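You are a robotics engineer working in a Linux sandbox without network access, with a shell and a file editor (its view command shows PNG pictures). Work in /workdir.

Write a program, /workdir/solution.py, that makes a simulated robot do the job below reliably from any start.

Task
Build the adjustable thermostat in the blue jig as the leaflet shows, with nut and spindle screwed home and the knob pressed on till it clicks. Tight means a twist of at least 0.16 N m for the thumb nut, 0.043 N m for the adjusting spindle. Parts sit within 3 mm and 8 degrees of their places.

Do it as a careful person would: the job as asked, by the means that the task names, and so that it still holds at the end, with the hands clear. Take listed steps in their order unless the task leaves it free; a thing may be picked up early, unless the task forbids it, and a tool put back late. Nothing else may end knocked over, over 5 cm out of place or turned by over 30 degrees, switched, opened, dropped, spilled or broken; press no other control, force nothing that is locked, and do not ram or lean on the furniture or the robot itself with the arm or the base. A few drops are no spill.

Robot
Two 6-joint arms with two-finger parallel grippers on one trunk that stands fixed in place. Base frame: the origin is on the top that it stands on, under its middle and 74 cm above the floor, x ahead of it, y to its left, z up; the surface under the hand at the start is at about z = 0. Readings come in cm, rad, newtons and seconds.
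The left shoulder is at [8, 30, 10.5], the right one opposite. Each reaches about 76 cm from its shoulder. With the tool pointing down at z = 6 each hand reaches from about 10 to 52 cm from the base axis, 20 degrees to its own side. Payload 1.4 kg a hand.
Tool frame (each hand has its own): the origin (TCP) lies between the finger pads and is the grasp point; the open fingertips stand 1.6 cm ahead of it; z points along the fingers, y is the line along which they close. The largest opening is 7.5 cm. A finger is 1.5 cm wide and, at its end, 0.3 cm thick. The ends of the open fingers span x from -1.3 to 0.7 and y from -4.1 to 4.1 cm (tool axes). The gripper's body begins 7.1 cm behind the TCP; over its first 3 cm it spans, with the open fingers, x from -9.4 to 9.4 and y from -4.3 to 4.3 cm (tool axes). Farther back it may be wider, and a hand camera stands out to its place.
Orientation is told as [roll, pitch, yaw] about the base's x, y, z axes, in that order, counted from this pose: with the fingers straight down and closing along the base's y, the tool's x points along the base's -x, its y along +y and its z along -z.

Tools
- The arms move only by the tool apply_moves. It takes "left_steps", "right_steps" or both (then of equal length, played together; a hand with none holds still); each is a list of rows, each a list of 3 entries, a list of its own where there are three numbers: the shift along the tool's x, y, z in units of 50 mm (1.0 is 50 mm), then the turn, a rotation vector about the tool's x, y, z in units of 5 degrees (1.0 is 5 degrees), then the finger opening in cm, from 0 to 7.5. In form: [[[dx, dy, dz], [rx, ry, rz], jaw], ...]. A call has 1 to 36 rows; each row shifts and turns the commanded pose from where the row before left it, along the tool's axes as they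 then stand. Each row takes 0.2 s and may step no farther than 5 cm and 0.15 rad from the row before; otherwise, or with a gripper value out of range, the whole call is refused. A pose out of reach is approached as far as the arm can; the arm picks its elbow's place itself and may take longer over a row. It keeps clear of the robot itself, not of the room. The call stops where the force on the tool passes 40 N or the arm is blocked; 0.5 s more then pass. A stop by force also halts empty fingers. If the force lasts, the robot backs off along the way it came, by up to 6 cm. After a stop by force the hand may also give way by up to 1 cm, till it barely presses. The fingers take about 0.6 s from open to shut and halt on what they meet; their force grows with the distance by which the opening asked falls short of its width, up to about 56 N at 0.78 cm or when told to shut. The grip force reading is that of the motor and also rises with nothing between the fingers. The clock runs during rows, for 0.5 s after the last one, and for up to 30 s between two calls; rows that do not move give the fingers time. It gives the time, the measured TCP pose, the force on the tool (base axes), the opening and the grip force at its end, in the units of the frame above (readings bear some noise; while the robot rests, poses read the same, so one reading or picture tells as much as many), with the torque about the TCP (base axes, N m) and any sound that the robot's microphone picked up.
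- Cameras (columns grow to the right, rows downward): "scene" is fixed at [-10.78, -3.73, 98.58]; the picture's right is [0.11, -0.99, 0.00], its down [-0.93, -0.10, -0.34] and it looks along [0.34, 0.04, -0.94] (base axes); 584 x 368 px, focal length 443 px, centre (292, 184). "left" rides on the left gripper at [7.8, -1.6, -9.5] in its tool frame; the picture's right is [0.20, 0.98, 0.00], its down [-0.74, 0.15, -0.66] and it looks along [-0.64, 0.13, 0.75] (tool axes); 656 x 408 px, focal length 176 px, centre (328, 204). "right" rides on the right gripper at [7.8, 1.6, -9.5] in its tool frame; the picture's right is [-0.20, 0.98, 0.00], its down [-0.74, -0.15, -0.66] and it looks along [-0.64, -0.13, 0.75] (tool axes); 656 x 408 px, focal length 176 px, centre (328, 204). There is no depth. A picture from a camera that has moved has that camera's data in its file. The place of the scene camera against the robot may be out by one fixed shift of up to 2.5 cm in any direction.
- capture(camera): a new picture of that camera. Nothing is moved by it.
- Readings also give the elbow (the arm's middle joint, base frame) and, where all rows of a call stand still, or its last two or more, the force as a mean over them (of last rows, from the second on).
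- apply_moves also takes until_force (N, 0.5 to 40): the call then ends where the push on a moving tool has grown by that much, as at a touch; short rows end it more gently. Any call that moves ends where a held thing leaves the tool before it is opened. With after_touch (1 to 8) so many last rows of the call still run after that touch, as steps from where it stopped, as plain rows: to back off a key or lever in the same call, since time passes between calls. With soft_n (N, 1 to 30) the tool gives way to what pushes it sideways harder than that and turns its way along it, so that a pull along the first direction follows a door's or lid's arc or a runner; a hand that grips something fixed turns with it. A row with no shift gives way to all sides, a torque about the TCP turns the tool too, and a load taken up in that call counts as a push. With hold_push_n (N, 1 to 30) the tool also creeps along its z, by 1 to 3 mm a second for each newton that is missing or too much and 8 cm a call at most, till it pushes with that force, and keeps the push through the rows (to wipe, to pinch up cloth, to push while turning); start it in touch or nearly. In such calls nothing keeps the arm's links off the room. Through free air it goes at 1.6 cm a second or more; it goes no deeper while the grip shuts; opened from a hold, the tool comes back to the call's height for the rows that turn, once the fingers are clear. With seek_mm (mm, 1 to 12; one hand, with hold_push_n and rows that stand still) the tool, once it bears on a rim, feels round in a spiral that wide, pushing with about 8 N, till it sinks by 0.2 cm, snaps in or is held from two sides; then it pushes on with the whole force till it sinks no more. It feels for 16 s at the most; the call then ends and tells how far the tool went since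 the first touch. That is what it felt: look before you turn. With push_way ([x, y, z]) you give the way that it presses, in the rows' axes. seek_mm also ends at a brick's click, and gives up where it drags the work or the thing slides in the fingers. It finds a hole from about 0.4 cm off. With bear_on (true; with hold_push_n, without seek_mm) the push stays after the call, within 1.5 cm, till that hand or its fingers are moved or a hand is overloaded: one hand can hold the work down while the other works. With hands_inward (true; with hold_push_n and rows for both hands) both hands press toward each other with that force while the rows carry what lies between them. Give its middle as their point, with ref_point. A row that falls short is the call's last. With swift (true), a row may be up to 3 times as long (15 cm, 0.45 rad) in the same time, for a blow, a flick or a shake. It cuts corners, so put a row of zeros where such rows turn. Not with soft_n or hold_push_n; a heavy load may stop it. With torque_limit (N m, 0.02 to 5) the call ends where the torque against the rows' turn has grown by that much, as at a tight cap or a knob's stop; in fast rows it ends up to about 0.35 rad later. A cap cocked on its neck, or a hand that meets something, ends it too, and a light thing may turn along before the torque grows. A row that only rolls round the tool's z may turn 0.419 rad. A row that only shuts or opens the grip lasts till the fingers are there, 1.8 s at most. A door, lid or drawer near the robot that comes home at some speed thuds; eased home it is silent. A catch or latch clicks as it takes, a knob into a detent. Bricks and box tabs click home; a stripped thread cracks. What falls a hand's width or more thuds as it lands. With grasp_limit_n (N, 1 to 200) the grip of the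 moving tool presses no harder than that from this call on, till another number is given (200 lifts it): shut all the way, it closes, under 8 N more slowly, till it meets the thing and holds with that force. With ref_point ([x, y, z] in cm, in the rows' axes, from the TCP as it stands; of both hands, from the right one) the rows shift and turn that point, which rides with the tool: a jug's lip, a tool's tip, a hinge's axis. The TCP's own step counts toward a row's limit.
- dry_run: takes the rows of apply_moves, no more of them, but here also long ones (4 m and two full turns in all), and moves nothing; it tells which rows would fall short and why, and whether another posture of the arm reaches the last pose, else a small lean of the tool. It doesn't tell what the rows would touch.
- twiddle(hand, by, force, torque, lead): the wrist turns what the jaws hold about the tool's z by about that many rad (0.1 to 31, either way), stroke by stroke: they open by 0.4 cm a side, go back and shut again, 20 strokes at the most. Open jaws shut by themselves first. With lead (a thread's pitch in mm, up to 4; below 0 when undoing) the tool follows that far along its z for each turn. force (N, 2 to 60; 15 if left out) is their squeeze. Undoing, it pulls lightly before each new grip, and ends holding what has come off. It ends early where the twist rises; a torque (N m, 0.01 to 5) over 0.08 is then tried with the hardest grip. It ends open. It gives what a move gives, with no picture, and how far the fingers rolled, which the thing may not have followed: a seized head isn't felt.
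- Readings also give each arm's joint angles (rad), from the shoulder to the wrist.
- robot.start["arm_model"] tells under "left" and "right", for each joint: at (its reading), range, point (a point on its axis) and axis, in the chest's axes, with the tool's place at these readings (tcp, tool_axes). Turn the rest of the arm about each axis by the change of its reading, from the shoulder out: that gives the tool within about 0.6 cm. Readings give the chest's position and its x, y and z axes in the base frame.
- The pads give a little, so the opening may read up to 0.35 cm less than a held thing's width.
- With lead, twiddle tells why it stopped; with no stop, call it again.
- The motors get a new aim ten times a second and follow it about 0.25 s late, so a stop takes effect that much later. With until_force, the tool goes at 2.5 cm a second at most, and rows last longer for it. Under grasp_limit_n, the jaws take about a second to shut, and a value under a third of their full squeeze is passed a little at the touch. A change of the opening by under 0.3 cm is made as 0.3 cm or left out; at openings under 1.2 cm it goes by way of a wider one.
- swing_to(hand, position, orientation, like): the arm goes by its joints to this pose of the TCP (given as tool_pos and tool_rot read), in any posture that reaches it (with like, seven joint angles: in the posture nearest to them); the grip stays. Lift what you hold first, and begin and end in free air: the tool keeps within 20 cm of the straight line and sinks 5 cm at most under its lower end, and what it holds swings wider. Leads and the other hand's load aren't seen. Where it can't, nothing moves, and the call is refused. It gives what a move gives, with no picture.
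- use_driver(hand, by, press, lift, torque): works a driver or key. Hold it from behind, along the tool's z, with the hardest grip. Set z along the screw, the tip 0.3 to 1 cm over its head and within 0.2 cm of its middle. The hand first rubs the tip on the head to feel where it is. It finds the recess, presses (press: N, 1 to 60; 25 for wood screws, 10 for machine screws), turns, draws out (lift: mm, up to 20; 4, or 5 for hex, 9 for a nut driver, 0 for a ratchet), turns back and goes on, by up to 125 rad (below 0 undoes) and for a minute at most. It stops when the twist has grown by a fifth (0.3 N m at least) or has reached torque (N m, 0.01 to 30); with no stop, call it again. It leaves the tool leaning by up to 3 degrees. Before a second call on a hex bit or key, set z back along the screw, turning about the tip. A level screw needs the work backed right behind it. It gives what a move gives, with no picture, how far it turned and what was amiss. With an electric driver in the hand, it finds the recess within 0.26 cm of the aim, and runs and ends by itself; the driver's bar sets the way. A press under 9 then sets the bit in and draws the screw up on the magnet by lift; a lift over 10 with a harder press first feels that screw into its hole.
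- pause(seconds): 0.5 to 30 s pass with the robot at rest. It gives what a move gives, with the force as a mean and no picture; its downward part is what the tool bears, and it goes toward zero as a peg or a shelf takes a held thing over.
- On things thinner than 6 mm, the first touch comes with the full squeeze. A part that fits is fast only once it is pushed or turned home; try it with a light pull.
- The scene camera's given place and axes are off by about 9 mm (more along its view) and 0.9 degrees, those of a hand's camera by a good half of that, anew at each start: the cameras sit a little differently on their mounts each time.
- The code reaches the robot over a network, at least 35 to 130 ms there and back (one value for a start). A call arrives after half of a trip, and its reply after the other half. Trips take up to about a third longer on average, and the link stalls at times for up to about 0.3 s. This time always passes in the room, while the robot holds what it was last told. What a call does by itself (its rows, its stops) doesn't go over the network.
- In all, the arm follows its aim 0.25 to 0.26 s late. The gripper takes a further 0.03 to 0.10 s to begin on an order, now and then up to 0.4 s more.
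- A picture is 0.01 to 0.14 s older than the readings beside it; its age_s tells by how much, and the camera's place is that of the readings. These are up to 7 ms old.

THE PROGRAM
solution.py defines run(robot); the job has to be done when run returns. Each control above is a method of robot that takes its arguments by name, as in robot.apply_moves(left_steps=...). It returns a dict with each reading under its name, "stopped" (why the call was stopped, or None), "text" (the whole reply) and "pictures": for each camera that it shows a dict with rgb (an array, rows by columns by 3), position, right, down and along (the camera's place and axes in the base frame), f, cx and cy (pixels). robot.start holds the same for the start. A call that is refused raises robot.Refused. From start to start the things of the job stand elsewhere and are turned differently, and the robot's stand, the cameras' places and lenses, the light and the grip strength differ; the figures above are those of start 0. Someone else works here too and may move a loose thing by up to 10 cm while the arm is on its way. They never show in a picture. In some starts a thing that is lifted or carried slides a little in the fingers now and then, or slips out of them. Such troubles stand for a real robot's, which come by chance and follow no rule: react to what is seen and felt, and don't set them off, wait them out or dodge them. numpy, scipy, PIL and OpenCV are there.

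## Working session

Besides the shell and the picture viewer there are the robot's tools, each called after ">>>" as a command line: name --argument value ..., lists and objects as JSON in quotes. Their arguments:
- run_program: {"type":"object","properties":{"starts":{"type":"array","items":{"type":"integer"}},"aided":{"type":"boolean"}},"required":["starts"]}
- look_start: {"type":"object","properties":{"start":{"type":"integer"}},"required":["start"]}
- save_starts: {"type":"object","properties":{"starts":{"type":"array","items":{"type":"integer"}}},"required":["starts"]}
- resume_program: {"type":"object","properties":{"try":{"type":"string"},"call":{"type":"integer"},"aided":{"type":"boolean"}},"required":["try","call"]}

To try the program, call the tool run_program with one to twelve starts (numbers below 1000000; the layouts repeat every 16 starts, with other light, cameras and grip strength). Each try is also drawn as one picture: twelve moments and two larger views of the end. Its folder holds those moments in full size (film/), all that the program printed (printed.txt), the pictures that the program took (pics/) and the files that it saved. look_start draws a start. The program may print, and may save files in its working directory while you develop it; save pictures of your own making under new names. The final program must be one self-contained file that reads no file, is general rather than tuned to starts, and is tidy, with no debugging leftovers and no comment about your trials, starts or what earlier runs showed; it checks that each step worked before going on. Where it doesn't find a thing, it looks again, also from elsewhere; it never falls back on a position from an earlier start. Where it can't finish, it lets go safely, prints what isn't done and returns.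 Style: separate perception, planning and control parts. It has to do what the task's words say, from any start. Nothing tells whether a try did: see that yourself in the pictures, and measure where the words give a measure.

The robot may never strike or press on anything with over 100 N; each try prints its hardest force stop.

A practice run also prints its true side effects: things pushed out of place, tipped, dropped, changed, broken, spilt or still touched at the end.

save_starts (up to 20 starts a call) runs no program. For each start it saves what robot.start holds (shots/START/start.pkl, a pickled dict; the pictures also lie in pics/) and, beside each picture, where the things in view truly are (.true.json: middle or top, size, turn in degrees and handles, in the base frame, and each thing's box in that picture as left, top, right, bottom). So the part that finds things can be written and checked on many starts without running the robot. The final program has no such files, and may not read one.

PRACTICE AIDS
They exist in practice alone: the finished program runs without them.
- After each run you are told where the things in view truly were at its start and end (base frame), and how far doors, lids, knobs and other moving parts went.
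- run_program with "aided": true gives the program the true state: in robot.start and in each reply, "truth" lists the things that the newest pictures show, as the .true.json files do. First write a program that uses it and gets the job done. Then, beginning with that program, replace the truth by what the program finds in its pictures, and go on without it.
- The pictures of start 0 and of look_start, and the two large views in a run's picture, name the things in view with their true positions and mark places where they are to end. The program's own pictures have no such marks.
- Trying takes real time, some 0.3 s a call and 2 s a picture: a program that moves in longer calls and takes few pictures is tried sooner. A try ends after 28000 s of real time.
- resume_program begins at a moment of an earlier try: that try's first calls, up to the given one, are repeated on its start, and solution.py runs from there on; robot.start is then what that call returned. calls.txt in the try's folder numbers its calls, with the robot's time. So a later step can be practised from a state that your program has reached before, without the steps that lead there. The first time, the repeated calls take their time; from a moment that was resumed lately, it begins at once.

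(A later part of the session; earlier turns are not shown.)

```bash
cd /workdir; cat dev.py pm.py ba.py vw.py
```

```text
import numpy as np, pickle, time, os
from scipy.spatial.transform import Rotation as Rot
R0=np.diag([-1.,1.,-1.])
def rpy2R(r): return Rot.from_euler('xyz',r).as_matrix()@R0
def R2rpy(R): return Rot.from_matrix(R@R0).as_euler('xyz')
def rv(R): return Rot.from_matrix(R).as_rotvec()
def ex(v): return Rot.from_rotvec(v).as_matrix()
class Dev:
    dec=9
    def __init__(s,robot):
        s.r=robot; s.last=robot.start; s.log=[]; s.shots=[]
        s.cmd={h:s.pose(h) for h in('left','right')}; s.jaw={h:s.last[h+'_finger_gap'] for h in('left','right')}
        s.jaw={h:min(7.5,max(0,j)) for h,j in s.jaw.items()}
    def pose(s,h): return np.array(s.last[h+'_tool_pos']),rpy2R(s.last[h+'_tool_rot'])
    def call(s,h,rows,**k):
        r=s.r.apply_moves(**{h+'_steps':rows},**k); s.last=r
        s.log.append(dict(h=h,rows=rows,k=k,cmd=s.cmd[h],r={a:b for a,b in r.items() if a not in('pictures','truth')}))
        if r['stopped']: print('STOP',r['stopped'])
        return r
    def path(s,h,poses,jaw=None,**k):
        if jaw is not None: s.jaw[h]=jaw
        for i in range(0,len(poses),36):
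            rows=[]; p,R=s.cmd[h]
            for q,Q in poses[i:i+36]:
                d=np.round(R.T@(q-p)/5,s.dec); w=np.round(np.degrees(rv(R.T@Q))/5,s.dec)
                rows.append([d.tolist(),w.tolist(),float(s.jaw[h])]); p,R=p+R@d*5,R@ex(np.radians(w*5))
            s.cmd[h]=(p,R); r=s.call(h,rows,**k)
        return r
    def line(s,h,p1,R1,step=2.5,astep=.12):
        p0,Ra=s.cmd[h]; v=rv(Ra.T@R1); p1=np.array(p1,float)
        n=max(1,int(np.ceil(max(np.linalg.norm(p1-p0)/step,np.linalg.norm(v)/astep))))
        return [(p0+(p1-p0)*i/n,Ra@ex(v*i/n)) for i in range(1,n+1)]
    def goto(s,h,p,R,jaw=None,step=2.5,**k):
        R=np.array(R,float)
        if R.shape==(3,): R=rpy2R(R)
        r=s.path(h,s.line(h,p,R,step),jaw,**k)
        q,Q=s.pose(h); e=np.linalg.norm(q-p)
        if e>2.5: print('far',np.round(p,1),q,[l for l in r['text'].split('\n') if 'short' in l])
        return r
    def snap(s,h,tag=''):
        r=s.r.capture(camera=h); pic=r['pictures'][h]
        s.shots.append(dict(h=h,tag=tag,pic=pic,truth=r.get('truth'),cmd=s.cmd.get(h),r={a:b for a,b in s.last.items() if a not in('pictures','truth')}))
        return pic
    def save(s):
        pickle.dump(dict(log=s.log,shots=s.shots,model=s.r.start.get('arm_model')),open('log.pkl','wb'))
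class Kin:
    J=[0,1,3,4,5,6]
    def __init__(s,m,chest=(0,0,10.5)):
        s.at=np.array(m['at'])[s.J]; s.rng=np.array(m['range'])[s.J]
        s.pt=np.array(m['point'])[s.J]+chest; s.ax=np.array(m['axis'])[s.J]; s.ax/=np.linalg.norm(s.ax,axis=1)[:,None]
        s.p=np.array(m['tcp'])+chest; s.R=Rot.from_matrix(np.array(m['tool_axes']).T).as_matrix()
    def fk(s,q,jac=False):
        R=np.eye(3);t=np.zeros(3);A=[];P=[]
        for i in range(6):
            A.append(R@s.ax[i]);P.append(R@s.pt[i]+t)
            Q=ex(s.ax[i]*(q[i]-s.at[i])); t=t+R@(s.pt[i]-Q@s.pt[i]); R=R@Q
        p=R@s.p+t; Rr=R@s.R
        if not jac: return p,Rr
        A=np.array(A);P=np.array(P)
        return p,Rr,np.vstack([np.cross(A,p-P).T,A.T])
    def ik(s,p,R,q=None,clip=False):
        q=np.array(s.at if q is None else q,float)
        for i in range(60):
            a,B,J=s.fk(q,True); e=np.r_[p-a,rv(R@B.T)*20]; J[3:]*=20
            if np.abs(e).max()<1e-4: break
            d=np.linalg.solve(J.T@J+.3*np.eye(6),J.T@e); q+=d*min(1,.4/np.abs(d).max())
            if clip: q=np.clip(q,s.rng[:,0],s.rng[:,1])
        m=np.minimum(q-s.rng[:,0],s.rng[:,1]-q)
        return q,(m.min() if np.abs(e).max()<1e-2 else -9)
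CAMP={'left':np.array([7.8,-1.6,-9.5]),'right':np.array([7.8,1.6,-9.5])}
CAMR={'left':Rot.from_matrix(np.array([[.2,.98,0],[-.74,.15,-.66],[-.64,.13,.75]]).T).as_matrix(),
      'right':Rot.from_matrix(np.array([[-.2,.98,0],[-.74,-.15,-.66],[-.64,-.13,.75]]).T).as_matrix()}
def joints_of(K,q):
    R=np.eye(3);t=np.zeros(3);P=[]
    for i in range(6):
        P.append(R@K.pt[i]+t); Q=ex(K.ax[i]*(q[i]-K.at[i])); t=t+R@(K.pt[i]-Q@K.pt[i]); R=R@Q
    return np.array(P)
def jpath(K,q0,q1):
    p0,_=K.fk(q0);p1,_=K.fk(q1)
    n=int(max(np.abs(q1-q0).sum()/.11,np.linalg.norm(p1-p0)/2.5,1))+1
    return [K.fk(q0+(q1-q0)*i/n) for i in range(1,n+1)]
# parametric models for offline calibration
import sys; sys.path.insert(0,'/workdir/src')
from a_geometry import *
def screw(x,y,z,r): return disc(x,y,r,z,z+.04,'screw')
def jig(p): return [block(-p.L,p.L,-p.W,p.W,0,p.H,'blue',[block(p.px-p.pl,p.px+p.pl,-p.pw,p.pw,p.H-p.pd,p.H)]),
    disc(p.dx,p.dy,p.dr,p.H,p.H+.02,'white'),screw(p.sx,0,p.H,p.sr),screw(-p.sx,0,p.H,p.sr)]
def board(p):
    def peg(x,y,r,r2,h): return [disc(x,y,r,1.6,2.4,'green'),disc(x,y,r2,2.4,h,'green')]
    return [block(-p.L,p.L,-p.W,p.W,0,1.6,'green',[square(-p.g,p.hy,p.sq,.6,1.6),disc(p.g,p.hy2,p.hr,.6,1.6),disc(0,p.py,p.pr,.9,1.6)]),
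      *[q for x in(-p.g,0,p.g) for q in peg(x,p.y1,p.r1,p.r2,p.h1)],*peg(-p.g,p.y2,p.r3,p.r4,p.h2),*peg(p.g,p.y2,.7,.25,2.7),screw(p.sx,p.sy,1.6,p.sr),screw(-p.sx,p.sy,1.6,p.sr)]
def rack(p): return [block(-p.L,p.L,-p.W,p.W,0,p.H,'green'),*[block(x-p.rw,x+p.rw,-p.rl,p.rl,p.H,1.4,'green') for x in(p.r1,p.r2)],screw(p.sx,p.sy,p.H,p.sr),screw(-p.sx,p.sy,p.H,p.sr)]
def bracket(p): return [block(-3.7,3.7,-p.W,p.W,0,p.t,'steel'),block(p.a0,p.a1,-p.aw,p.aw,p.t,p.t2,'steel'),square(p.s,0,p.sw,p.t2,p.sh,'steel'),disc(p.s,0,p.sr,p.sh,p.sc,'steel'),disc(p.s,0,p.sr,p.sc,p.st,'steel',top=p.tr),
    block(p.p-p.pl,p.p+p.pl,-p.pw,p.pw,p.t,p.ph,'steel'),disc(p.p,0,p.gr,p.ph,p.gh-.15,'steel'),disc(p.p,0,p.gr,p.gh-.15,p.gh,'steel',top=p.gt)]
def bimetal(p): return [block(-p.b0,p.b1,-p.bw,p.bw,0,p.t,'zinc',[square(0,0,p.h,0,p.t)]),taper(p.b1,p.e,p.w0,p.w1,0,p.t,'zinc'),disc(p.c,0,p.cr,p.t,p.ch,'zinc',[disc(p.c,0,p.ci,p.t+.05,p.ch)])]
def blade(p,paint): return [block(-p.b0,p.b1,-p.bw,p.bw,0,p.t,paint,[square(0,0,p.h,0,p.t)]),taper(p.b1,p.e,p.w0,p.w1,0,p.t,paint),taper(-p.e0,-p.b0,p.tw,p.tw,0,p.t,paint)]
def copper(p): return blade(p,'copper')+[disc(p.c,0,p.cr,p.t,p.ch,'steel')]
def brass(p): return blade(p,'brass')+[disc(2.9,0,.2,-.28,0,'steel')]
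def bridge(p): return [block(-p.b0,p.e,-p.bw,p.bw,0,p.t,'steel',[square(0,0,p.h,0,p.t),disc(p.p,0,p.pr,0,p.t),disc(p.c,0,p.ci-.05,0,p.t)]),disc(p.c,0,p.cr,p.t,p.ch,'brass',[disc(p.c,0,p.ci,p.t,p.ch)])]
def ringp(paint): return lambda p:[disc(0,0,p.r,0,p.h,paint,[disc(0,0,p.i,0,p.h)])]
def pin(p): return [disc(0,0,p.r,0,p.h,'white')]
def tube(p): return [square(0,0,p.r,0,p.h,'white',[square(0,0,p.i,0,p.h)])]
def knob(p): return [disc(0,0,p.r,0,p.h1,'black'),disc(0,0,p.r,p.h1,p.h,'black',top=p.rt)]
def spindle(p): return [disc(0,0,p.r0,-p.a,-p.b,'steel'),disc(0,0,p.r1,-p.b,-p.c,'steel'),disc(0,0,p.r,-p.c,p.c,'steel'),disc(0,0,p.r2,p.c,p.d,'steel')]
M=dict(jig=(jig,dict(L=6.2,W=2.6,H=2.4,px=0,pl=3.75,pw=1.15,pd=.4,dx=-4.3,dy=-1.8,dr=.55,sx=5.4,sr=.36)),
 board=(board,dict(L=6.5,W=8.2,g=4.4,hy=3.8,hy2=3.8,sq=.5,hr=.35,py=-1,pr=.25,y1=-5.7,y2=-.9,r1=.8,r2=.55,h1=2.8,r3=.5,r4=.22,h2=2.7,sx=5.6,sy=7.3,sr=.36)),
 rack=(rack,dict(L=4.3,W=8.8,H=.5,rw=.2,rl=8.6,r1=-1.6,r2=1.6,sx=3.5,sy=0,sr=.36)),
 bracket=(bracket,dict(W=1.1,t=.2,t2=.4,a0=-3.3,a1=.4,aw=.9,s=-2.3,sw=.25,sh=2.9,sr=.25,sc=4.,st=4.2,tr=.12,p=3.2,pl=.4,pw=.6,ph=2.7,gr=.2,gh=3.3,gt=.1)),
 bimetal=(bimetal,dict(b0=.9,b1=.9,bw=.9,t=.15,h=.3,e=4.6,w0=.7,w1=.55,c=4.1,cr=.43,ci=.27,ch=.7)),
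 copper=(copper,dict(b0=.9,b1=.9,bw=.9,t=.15,h=.5,e=3.5,w0=.5,w1=.4,e0=3.,tw=.32,c=3.05,cr=.22,ch=.4)),
 brass=(brass,dict(b0=.9,b1=.9,bw=.9,t=.15,h=.5,e=4.4,w0=.5,w1=.25,e0=3.,tw=.4)),
 bridge=(bridge,dict(b0=.9,e=6.1,bw=.9,t=.2,h=.3,p=5.5,pr=.25,c=2.7,cr=.6,ci=.38,ch=.7)),
 spacer=(ringp('white'),dict(r=1.1,h=.6,i=.7)),washer=(ringp('steel'),dict(r=.7,h=.16,i=.3)),ring=(ringp('red'),dict(r=1.2,h=.4,i=.35)),nut=(ringp('brass'),dict(r=1.18,h=1.2,i=.33)),
 pin=(pin,dict(r=.2,h=1.3)),tube=(tube,dict(r=.45,h=2.1,i=.3)),knob=(knob,dict(r=1.27,h1=1.5,h=1.7,rt=1.1)),spindle=(spindle,dict(r0=.3,a=2.4,b=1.5,r1=.5,c=.55,r=.88,r2=.3,d=2.3)))
class P:
    def __init__(s,d): s.__dict__.update(d)
def make(name,d=None,step=.08): return Shape(M[name][0](P(d or M[name][1])),step)
from pm import *
from c_fit import *
import pickle
def campose(c):
    return pose(c['position'],Rotation.from_matrix(np.array([c['right'],c['down'],c['along']]).T).as_matrix())
def draw(view,cs,s=3,box=None):
    im=cv2.resize(view.rgb[:,:,::-1].astype('u1'),None,fx=s,fy=s,interpolation=cv2.INTER_CUBIC)
    for c in cs:
        off,con=c.measure(1.5)
        for p,o,k,cl in zip(c.pixels,off,con,c.clear):
            col=(0,255,0) if (abs(o)<.6 and k>8) else (0,0,255)
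            if not cl: col=(255,255,0) if col[1] else (255,0,255)
            cv2.circle(im,tuple(((p+.5)*s*16-8).astype(int)),10,col,-1,cv2.LINE_AA,4)
    if box is not None: im=im[int(box[1]*s):int(box[3]*s),int(box[0]*s):int(box[2]*s)]
    return im
# rough gripper occluder
def rough_hand(gap):
    return Shape([block(-3.6,3.6,-5.5-gap/2*.6,5.5+gap/2*.6,-10,-6.3,'hand'),disc(0,0,3.4,-20,-10,'hand')]+
      [Hull([(x*w,s*(gap/2+y),z) for z,w,ys in((1.9,.6,(-.2,.6)),(-6.5,2.6,(-.2,3.4))) for x,y in((-1,ys[0]),(1,ys[0]),(1,ys[1]),(-1,ys[1]))],[(0,1,2,3),(4,5,6,7),(0,1,5,4),(1,2,6,5),(2,3,7,6),(3,0,4,7)],'hand') for s in(1,-1)],.5)
def start0():
    r=np.radians
    def at(n,c,yaw,z,xc=0): T=pose([c[0],c[1],z],r(yaw))@pose([-xc,0,0]); return Frame(T,name=n)
    B=[at('jig',(27.,11.),-90,0),at('board',(31.2,-9.),-90,0),at('rack',(32.,31.),-90,0),at('bracket',(39.5,21.9),18,0),at('bimetal',(25.4,30.6),-95,1.4,1.85),at('copper',(30.6,30.4),-86,1.4,.25),at('brass',(35,31.1),-91,1.4,.7),at('bridge',(39.8,31.7),-88,1.4,2.6),
     at('spacer',(31.2,-9.3),0,1.6),at('spacer',(25.5,-8.9),0,2.4),at('spacer',(25.5,-13.4),0,2.4),at('washer',(34.1,-5.9),0,1.6),at('ring',(30.3,-13.4),0,2.4),at('nut',(30.7,19),0,0),at('pin',(41.7,2.5),0,0),at('tube',(16.6,-17.5),-41,0),at('knob',(15.3,-11),0,0)]
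    B.append(Frame(pose([37.9,6.4,.88],r(70))@pose(rotation=[np.pi/2,0,0]),name='spindle'))
    return B
if __name__=='__main__':
    import time
    from dev import rpy2R
    B=start0()
    for b in B: b.shape=make(b.name)
    S=[s for s in pickle.load(open('runs/007_start0/log.pkl','rb'))['shots'] if s['tag']=='d1'][0]
    cam=Frame(campose(S['pic'])).loosen(1,.05); v=View(S['pic'],cam)
    hand=Frame(inverse(cam.world)@pose(S['r']['left_tool_pos'],rpy2R(S['r']['left_tool_rot'])),cam,rough_hand(7.5))
    for b in B[:3]: b.loosen([.5,.5,1e-4],[1e-4,1e-4,1e-4])
    t=time.time(); cs=fit([(v,B)],(10,8,6,5,3,2,1.3,1.3),[hand]); print(time.time()-t,len(cs[0].pixels))
    print(twist_between(cam.expected,cam.local),[b.place for b in B[:3]])
    cv2.imwrite('v/a.png',draw(v,cs)[::-1,::-1][400:])
#!/usr/bin/env python3
"""vw.py out scale cols [rot] files...  (file[:x0,y0,x1,y1])"""
import sys,cv2,numpy as np
out,scale,cols=sys.argv[1],float(sys.argv[2]),int(sys.argv[3]); fs=sys.argv[4:]
rot=fs[0]=='rot'
if rot: fs=fs[1:]
ims=[]
for f in fs:
    c=None
    if ':' in f: f,c=f.split(':'); c=list(map(int,c.split(',')))
    im=cv2.imread(f)
    if c: im=im[c[1]:c[3],c[0]:c[2]]
    if rot: im=im[::-1,::-1]
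    im=cv2.resize(im,None,fx=scale,fy=scale,interpolation=cv2.INTER_CUBIC)
    cv2.putText(im,f.split('/')[-1][:-4],(4,14),0,0.5,(0,255,255),1)
    ims.append(im)
H=max(i.shape[0] for i in ims);W=max(i.shape[1] for i in ims)
ims=[np.pad(i,((0,H-i.shape[0]),(0,W-i.shape[1]),(0,0))) for i in ims]
while len(ims)%cols: ims.append(np.zeros_like(ims[0]))
cv2.imwrite('/workdir/v/'+out+'.png',np.vstack([np.hstack(ims[i:i+cols]) for i in range(0,len(ims),cols)]))
```

View /workdir/v/pa.png

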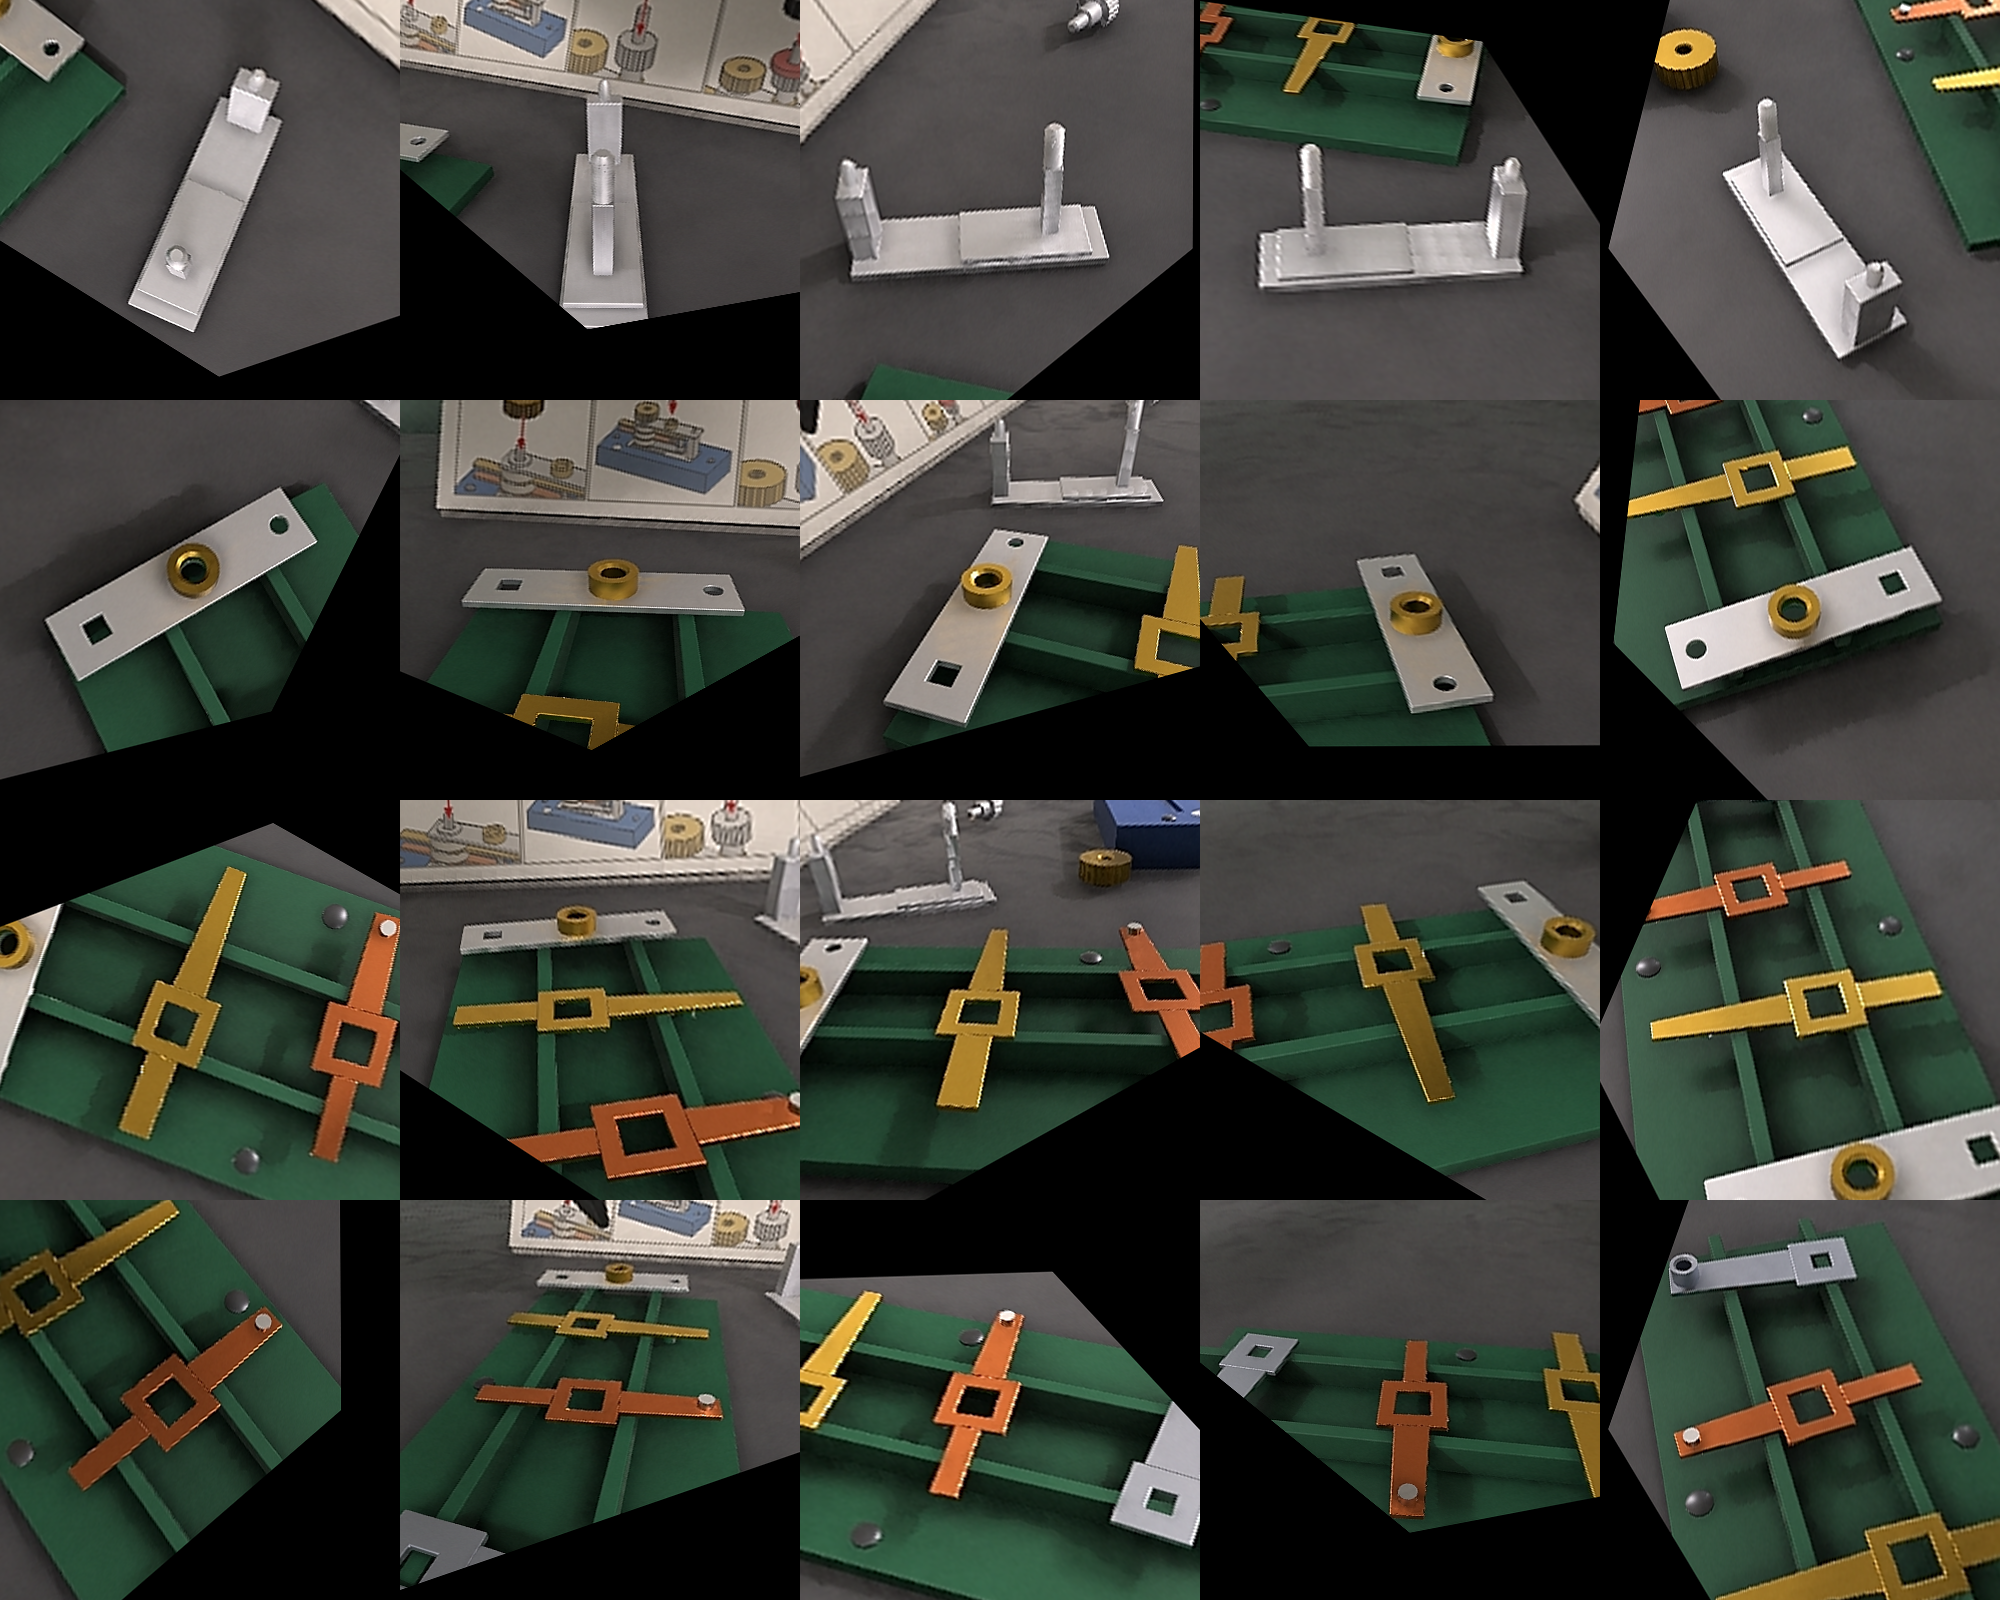

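View /workdir/v/a.png

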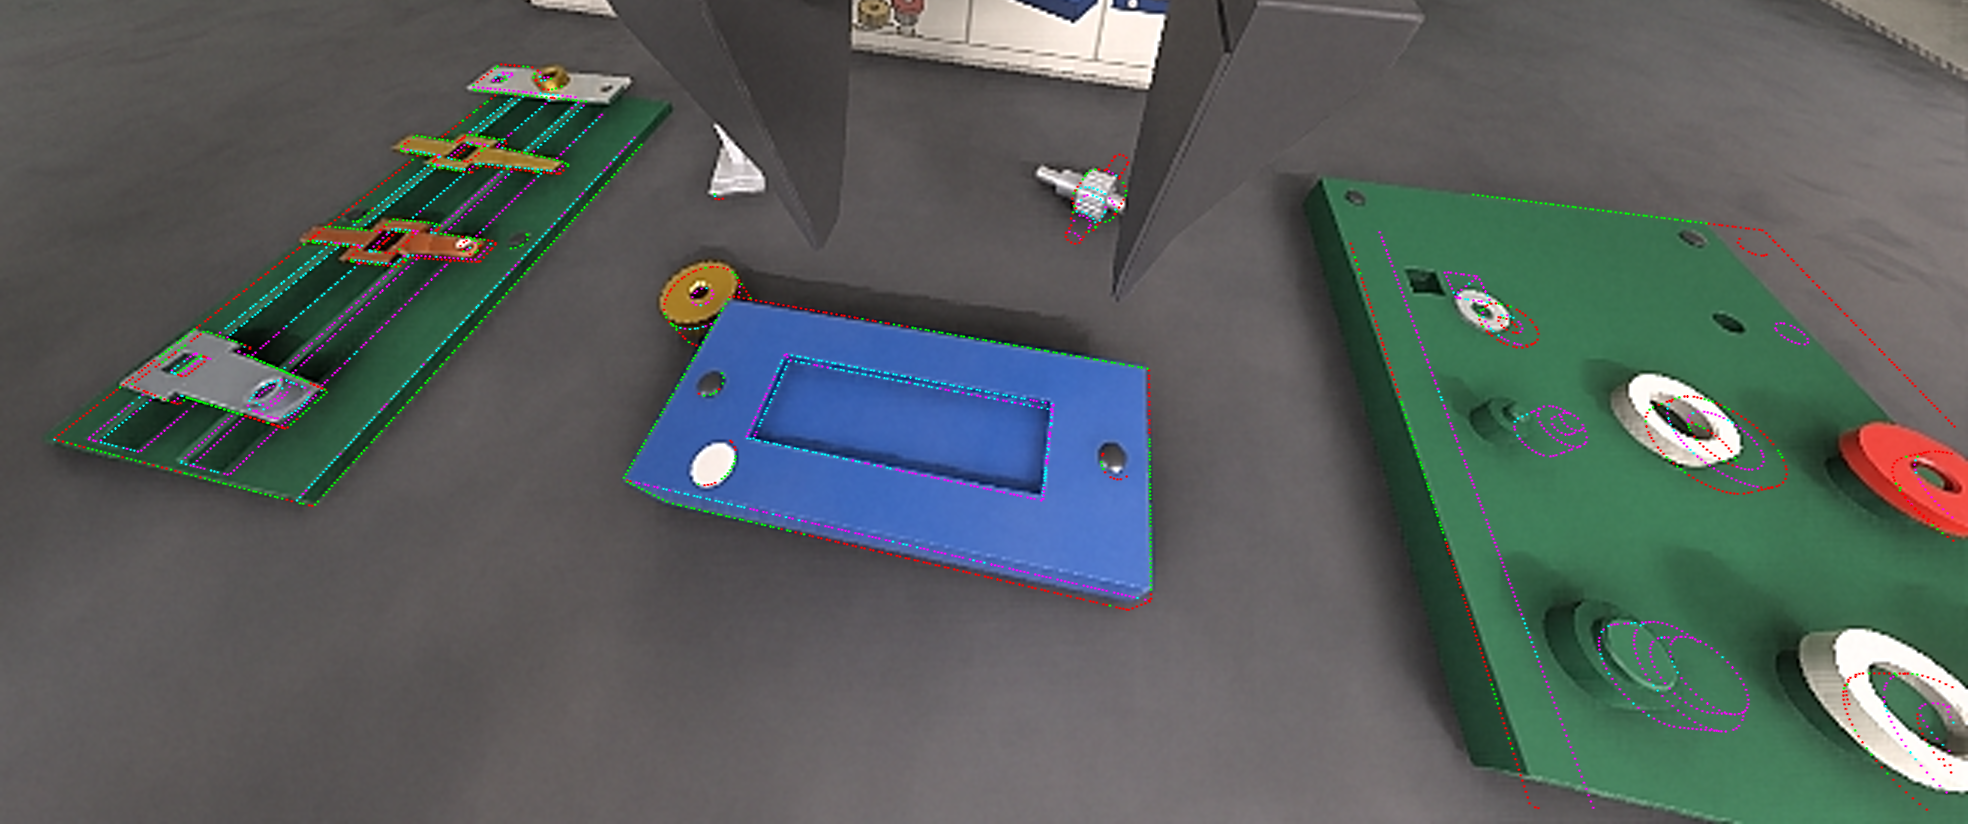

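View /workdir/start0/pics/000_scene.png

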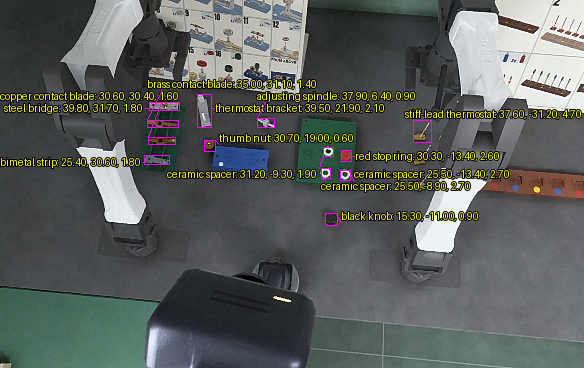

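```bash
cd /workdir; cat > t5.py <<'E'
import pickle,numpy as np,cv2,glob
ims=[]
for k in range(16):
    s=pickle.load(open(f'shots/{k}/start.pkl','rb'))
    for c in('left','right','scene'):
        p=s['pictures'][c]; rgb=p['rgb'].astype('f')
        v=rgb.reshape(-1,3); sat=(v.max(1)-v.min(1))/(v.max(1)+10)
        print(k,c,np.median(v[sat<.25],0),round(p['f'],1),p['cx'],p['cy'],end=' | ')
        if c=='left': ims.append(cv2.resize(p['rgb'][::-1,::-1,::-1],None,fx=.75,fy=.75,interpolation=cv2.INTER_AREA))
    print()
cv2.imwrite('v/a.png',np.vstack([np.hstack(ims[i:i+4]) for i in range(0,16,4)]))
E
python3 t5.py
```

```text
0 left [82. 83. 81.] 176.2 328.0 204.0 | 0 right [81. 84. 64.] 176.2 328.0 204.0 | 0 scene [76. 79. 81.] 443.2 292.0 184.0 | 
1 left [75. 80. 81.] 176.2 328.0 204.0 | 1 right [86. 88. 91.] 176.2 328.0 204.0 | 1 scene [84. 87. 88.] 505.5 292.0 184.0 | 
2 left [71. 71. 68.] 176.2 328.0 204.0 | 2 right [100. 100.  97.] 176.2 328.0 204.0 | 2 scene [80. 83. 83.] 505.5 292.0 184.0 | 
3 left [86. 88. 83.] 176.2 328.0 204.0 | 3 right [86. 80. 75.] 176.2 328.0 204.0 | 3 scene [108. 105. 101.] 447.0 292.0 184.0 | 
4 left [73. 78. 74.] 176.2 328.0 204.0 | 4 right [97. 99. 94.] 176.2 328.0 204.0 | 4 scene [87. 86. 83.] 477.1 292.0 184.0 | 
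5 left [83. 87. 86.] 176.2 328.0 204.0 | 5 right [75. 84. 89.] 176.2 328.0 204.0 | 5 scene [88. 89. 89.] 432.1 292.0 184.0 | 
6 left [78. 80. 75.] 176.2 328.0 204.0 | 6 right [ 96. 103. 101.] 176.2 328.0 204.0 | 6 scene [87. 88. 86.] 399.1 292.0 184.0 | 
7 left [79. 83. 78.] 176.2 328.0 204.0 | 7 right [83. 86. 83.] 176.2 328.0 204.0 | 7 scene [94. 98. 98.] 505.5 292.0 184.0 | 
8 left [70. 71. 71.] 176.2 328.0 204.0 | 8 right [ 91.  94. 100.] 176.2 328.0 204.0 | 8 scene [79. 83. 89.] 379.6 292.0 184.0 | 
9 left [77. 80. 78.] 176.2 328.0 204.0 | 9 right [109. 112. 110.] 176.2 328.0 204.0 | 9 scene [78. 81. 83.] 505.5 292.0 184.0 | 
10 left [ 93.  98. 100.] 176.2 328.0 204.0 | 10 right [90. 86. 85.] 176.2 328.0 204.0 | 10 scene [86. 83. 81.] 456.2 292.0 184.0 | 
11 left [74. 81. 81.] 176.2 328.0 204.0 | 11 right [86. 88. 89.] 176.2 328.0 204.0 | 11 scene [73. 80. 79.] 485.6 292.0 184.0 | 
12 left [85. 89. 86.] 176.2 328.0 204.0 | 12 right [100. 109. 111.] 176.2 328.0 204.0 | 12 scene [75. 80. 76.] 415.6 292.0 184.0 | 
13 left [91. 96. 93.] 176.2 328.0 204.0 | 13 right [97. 97. 90.] 176.2 328.0 204.0 | 13 scene [98. 98. 97.] 505.5 292.0 184.0 | 
14 left [73. 77. 75.] 176.2 328.0 204.0 | 14 right [98. 97. 97.] 176.2 328.0 204.0 | 14 scene [99. 99. 99.] 424.3 292.0 184.0 | 
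15 left [80. 79. 77.] 176.2 328.0 204.0 | 15 right [81. 78. 76.] 176.2 328.0 204.0 | 15 scene [76. 74. 73.] 505.5 292.0 184.0 | 
```

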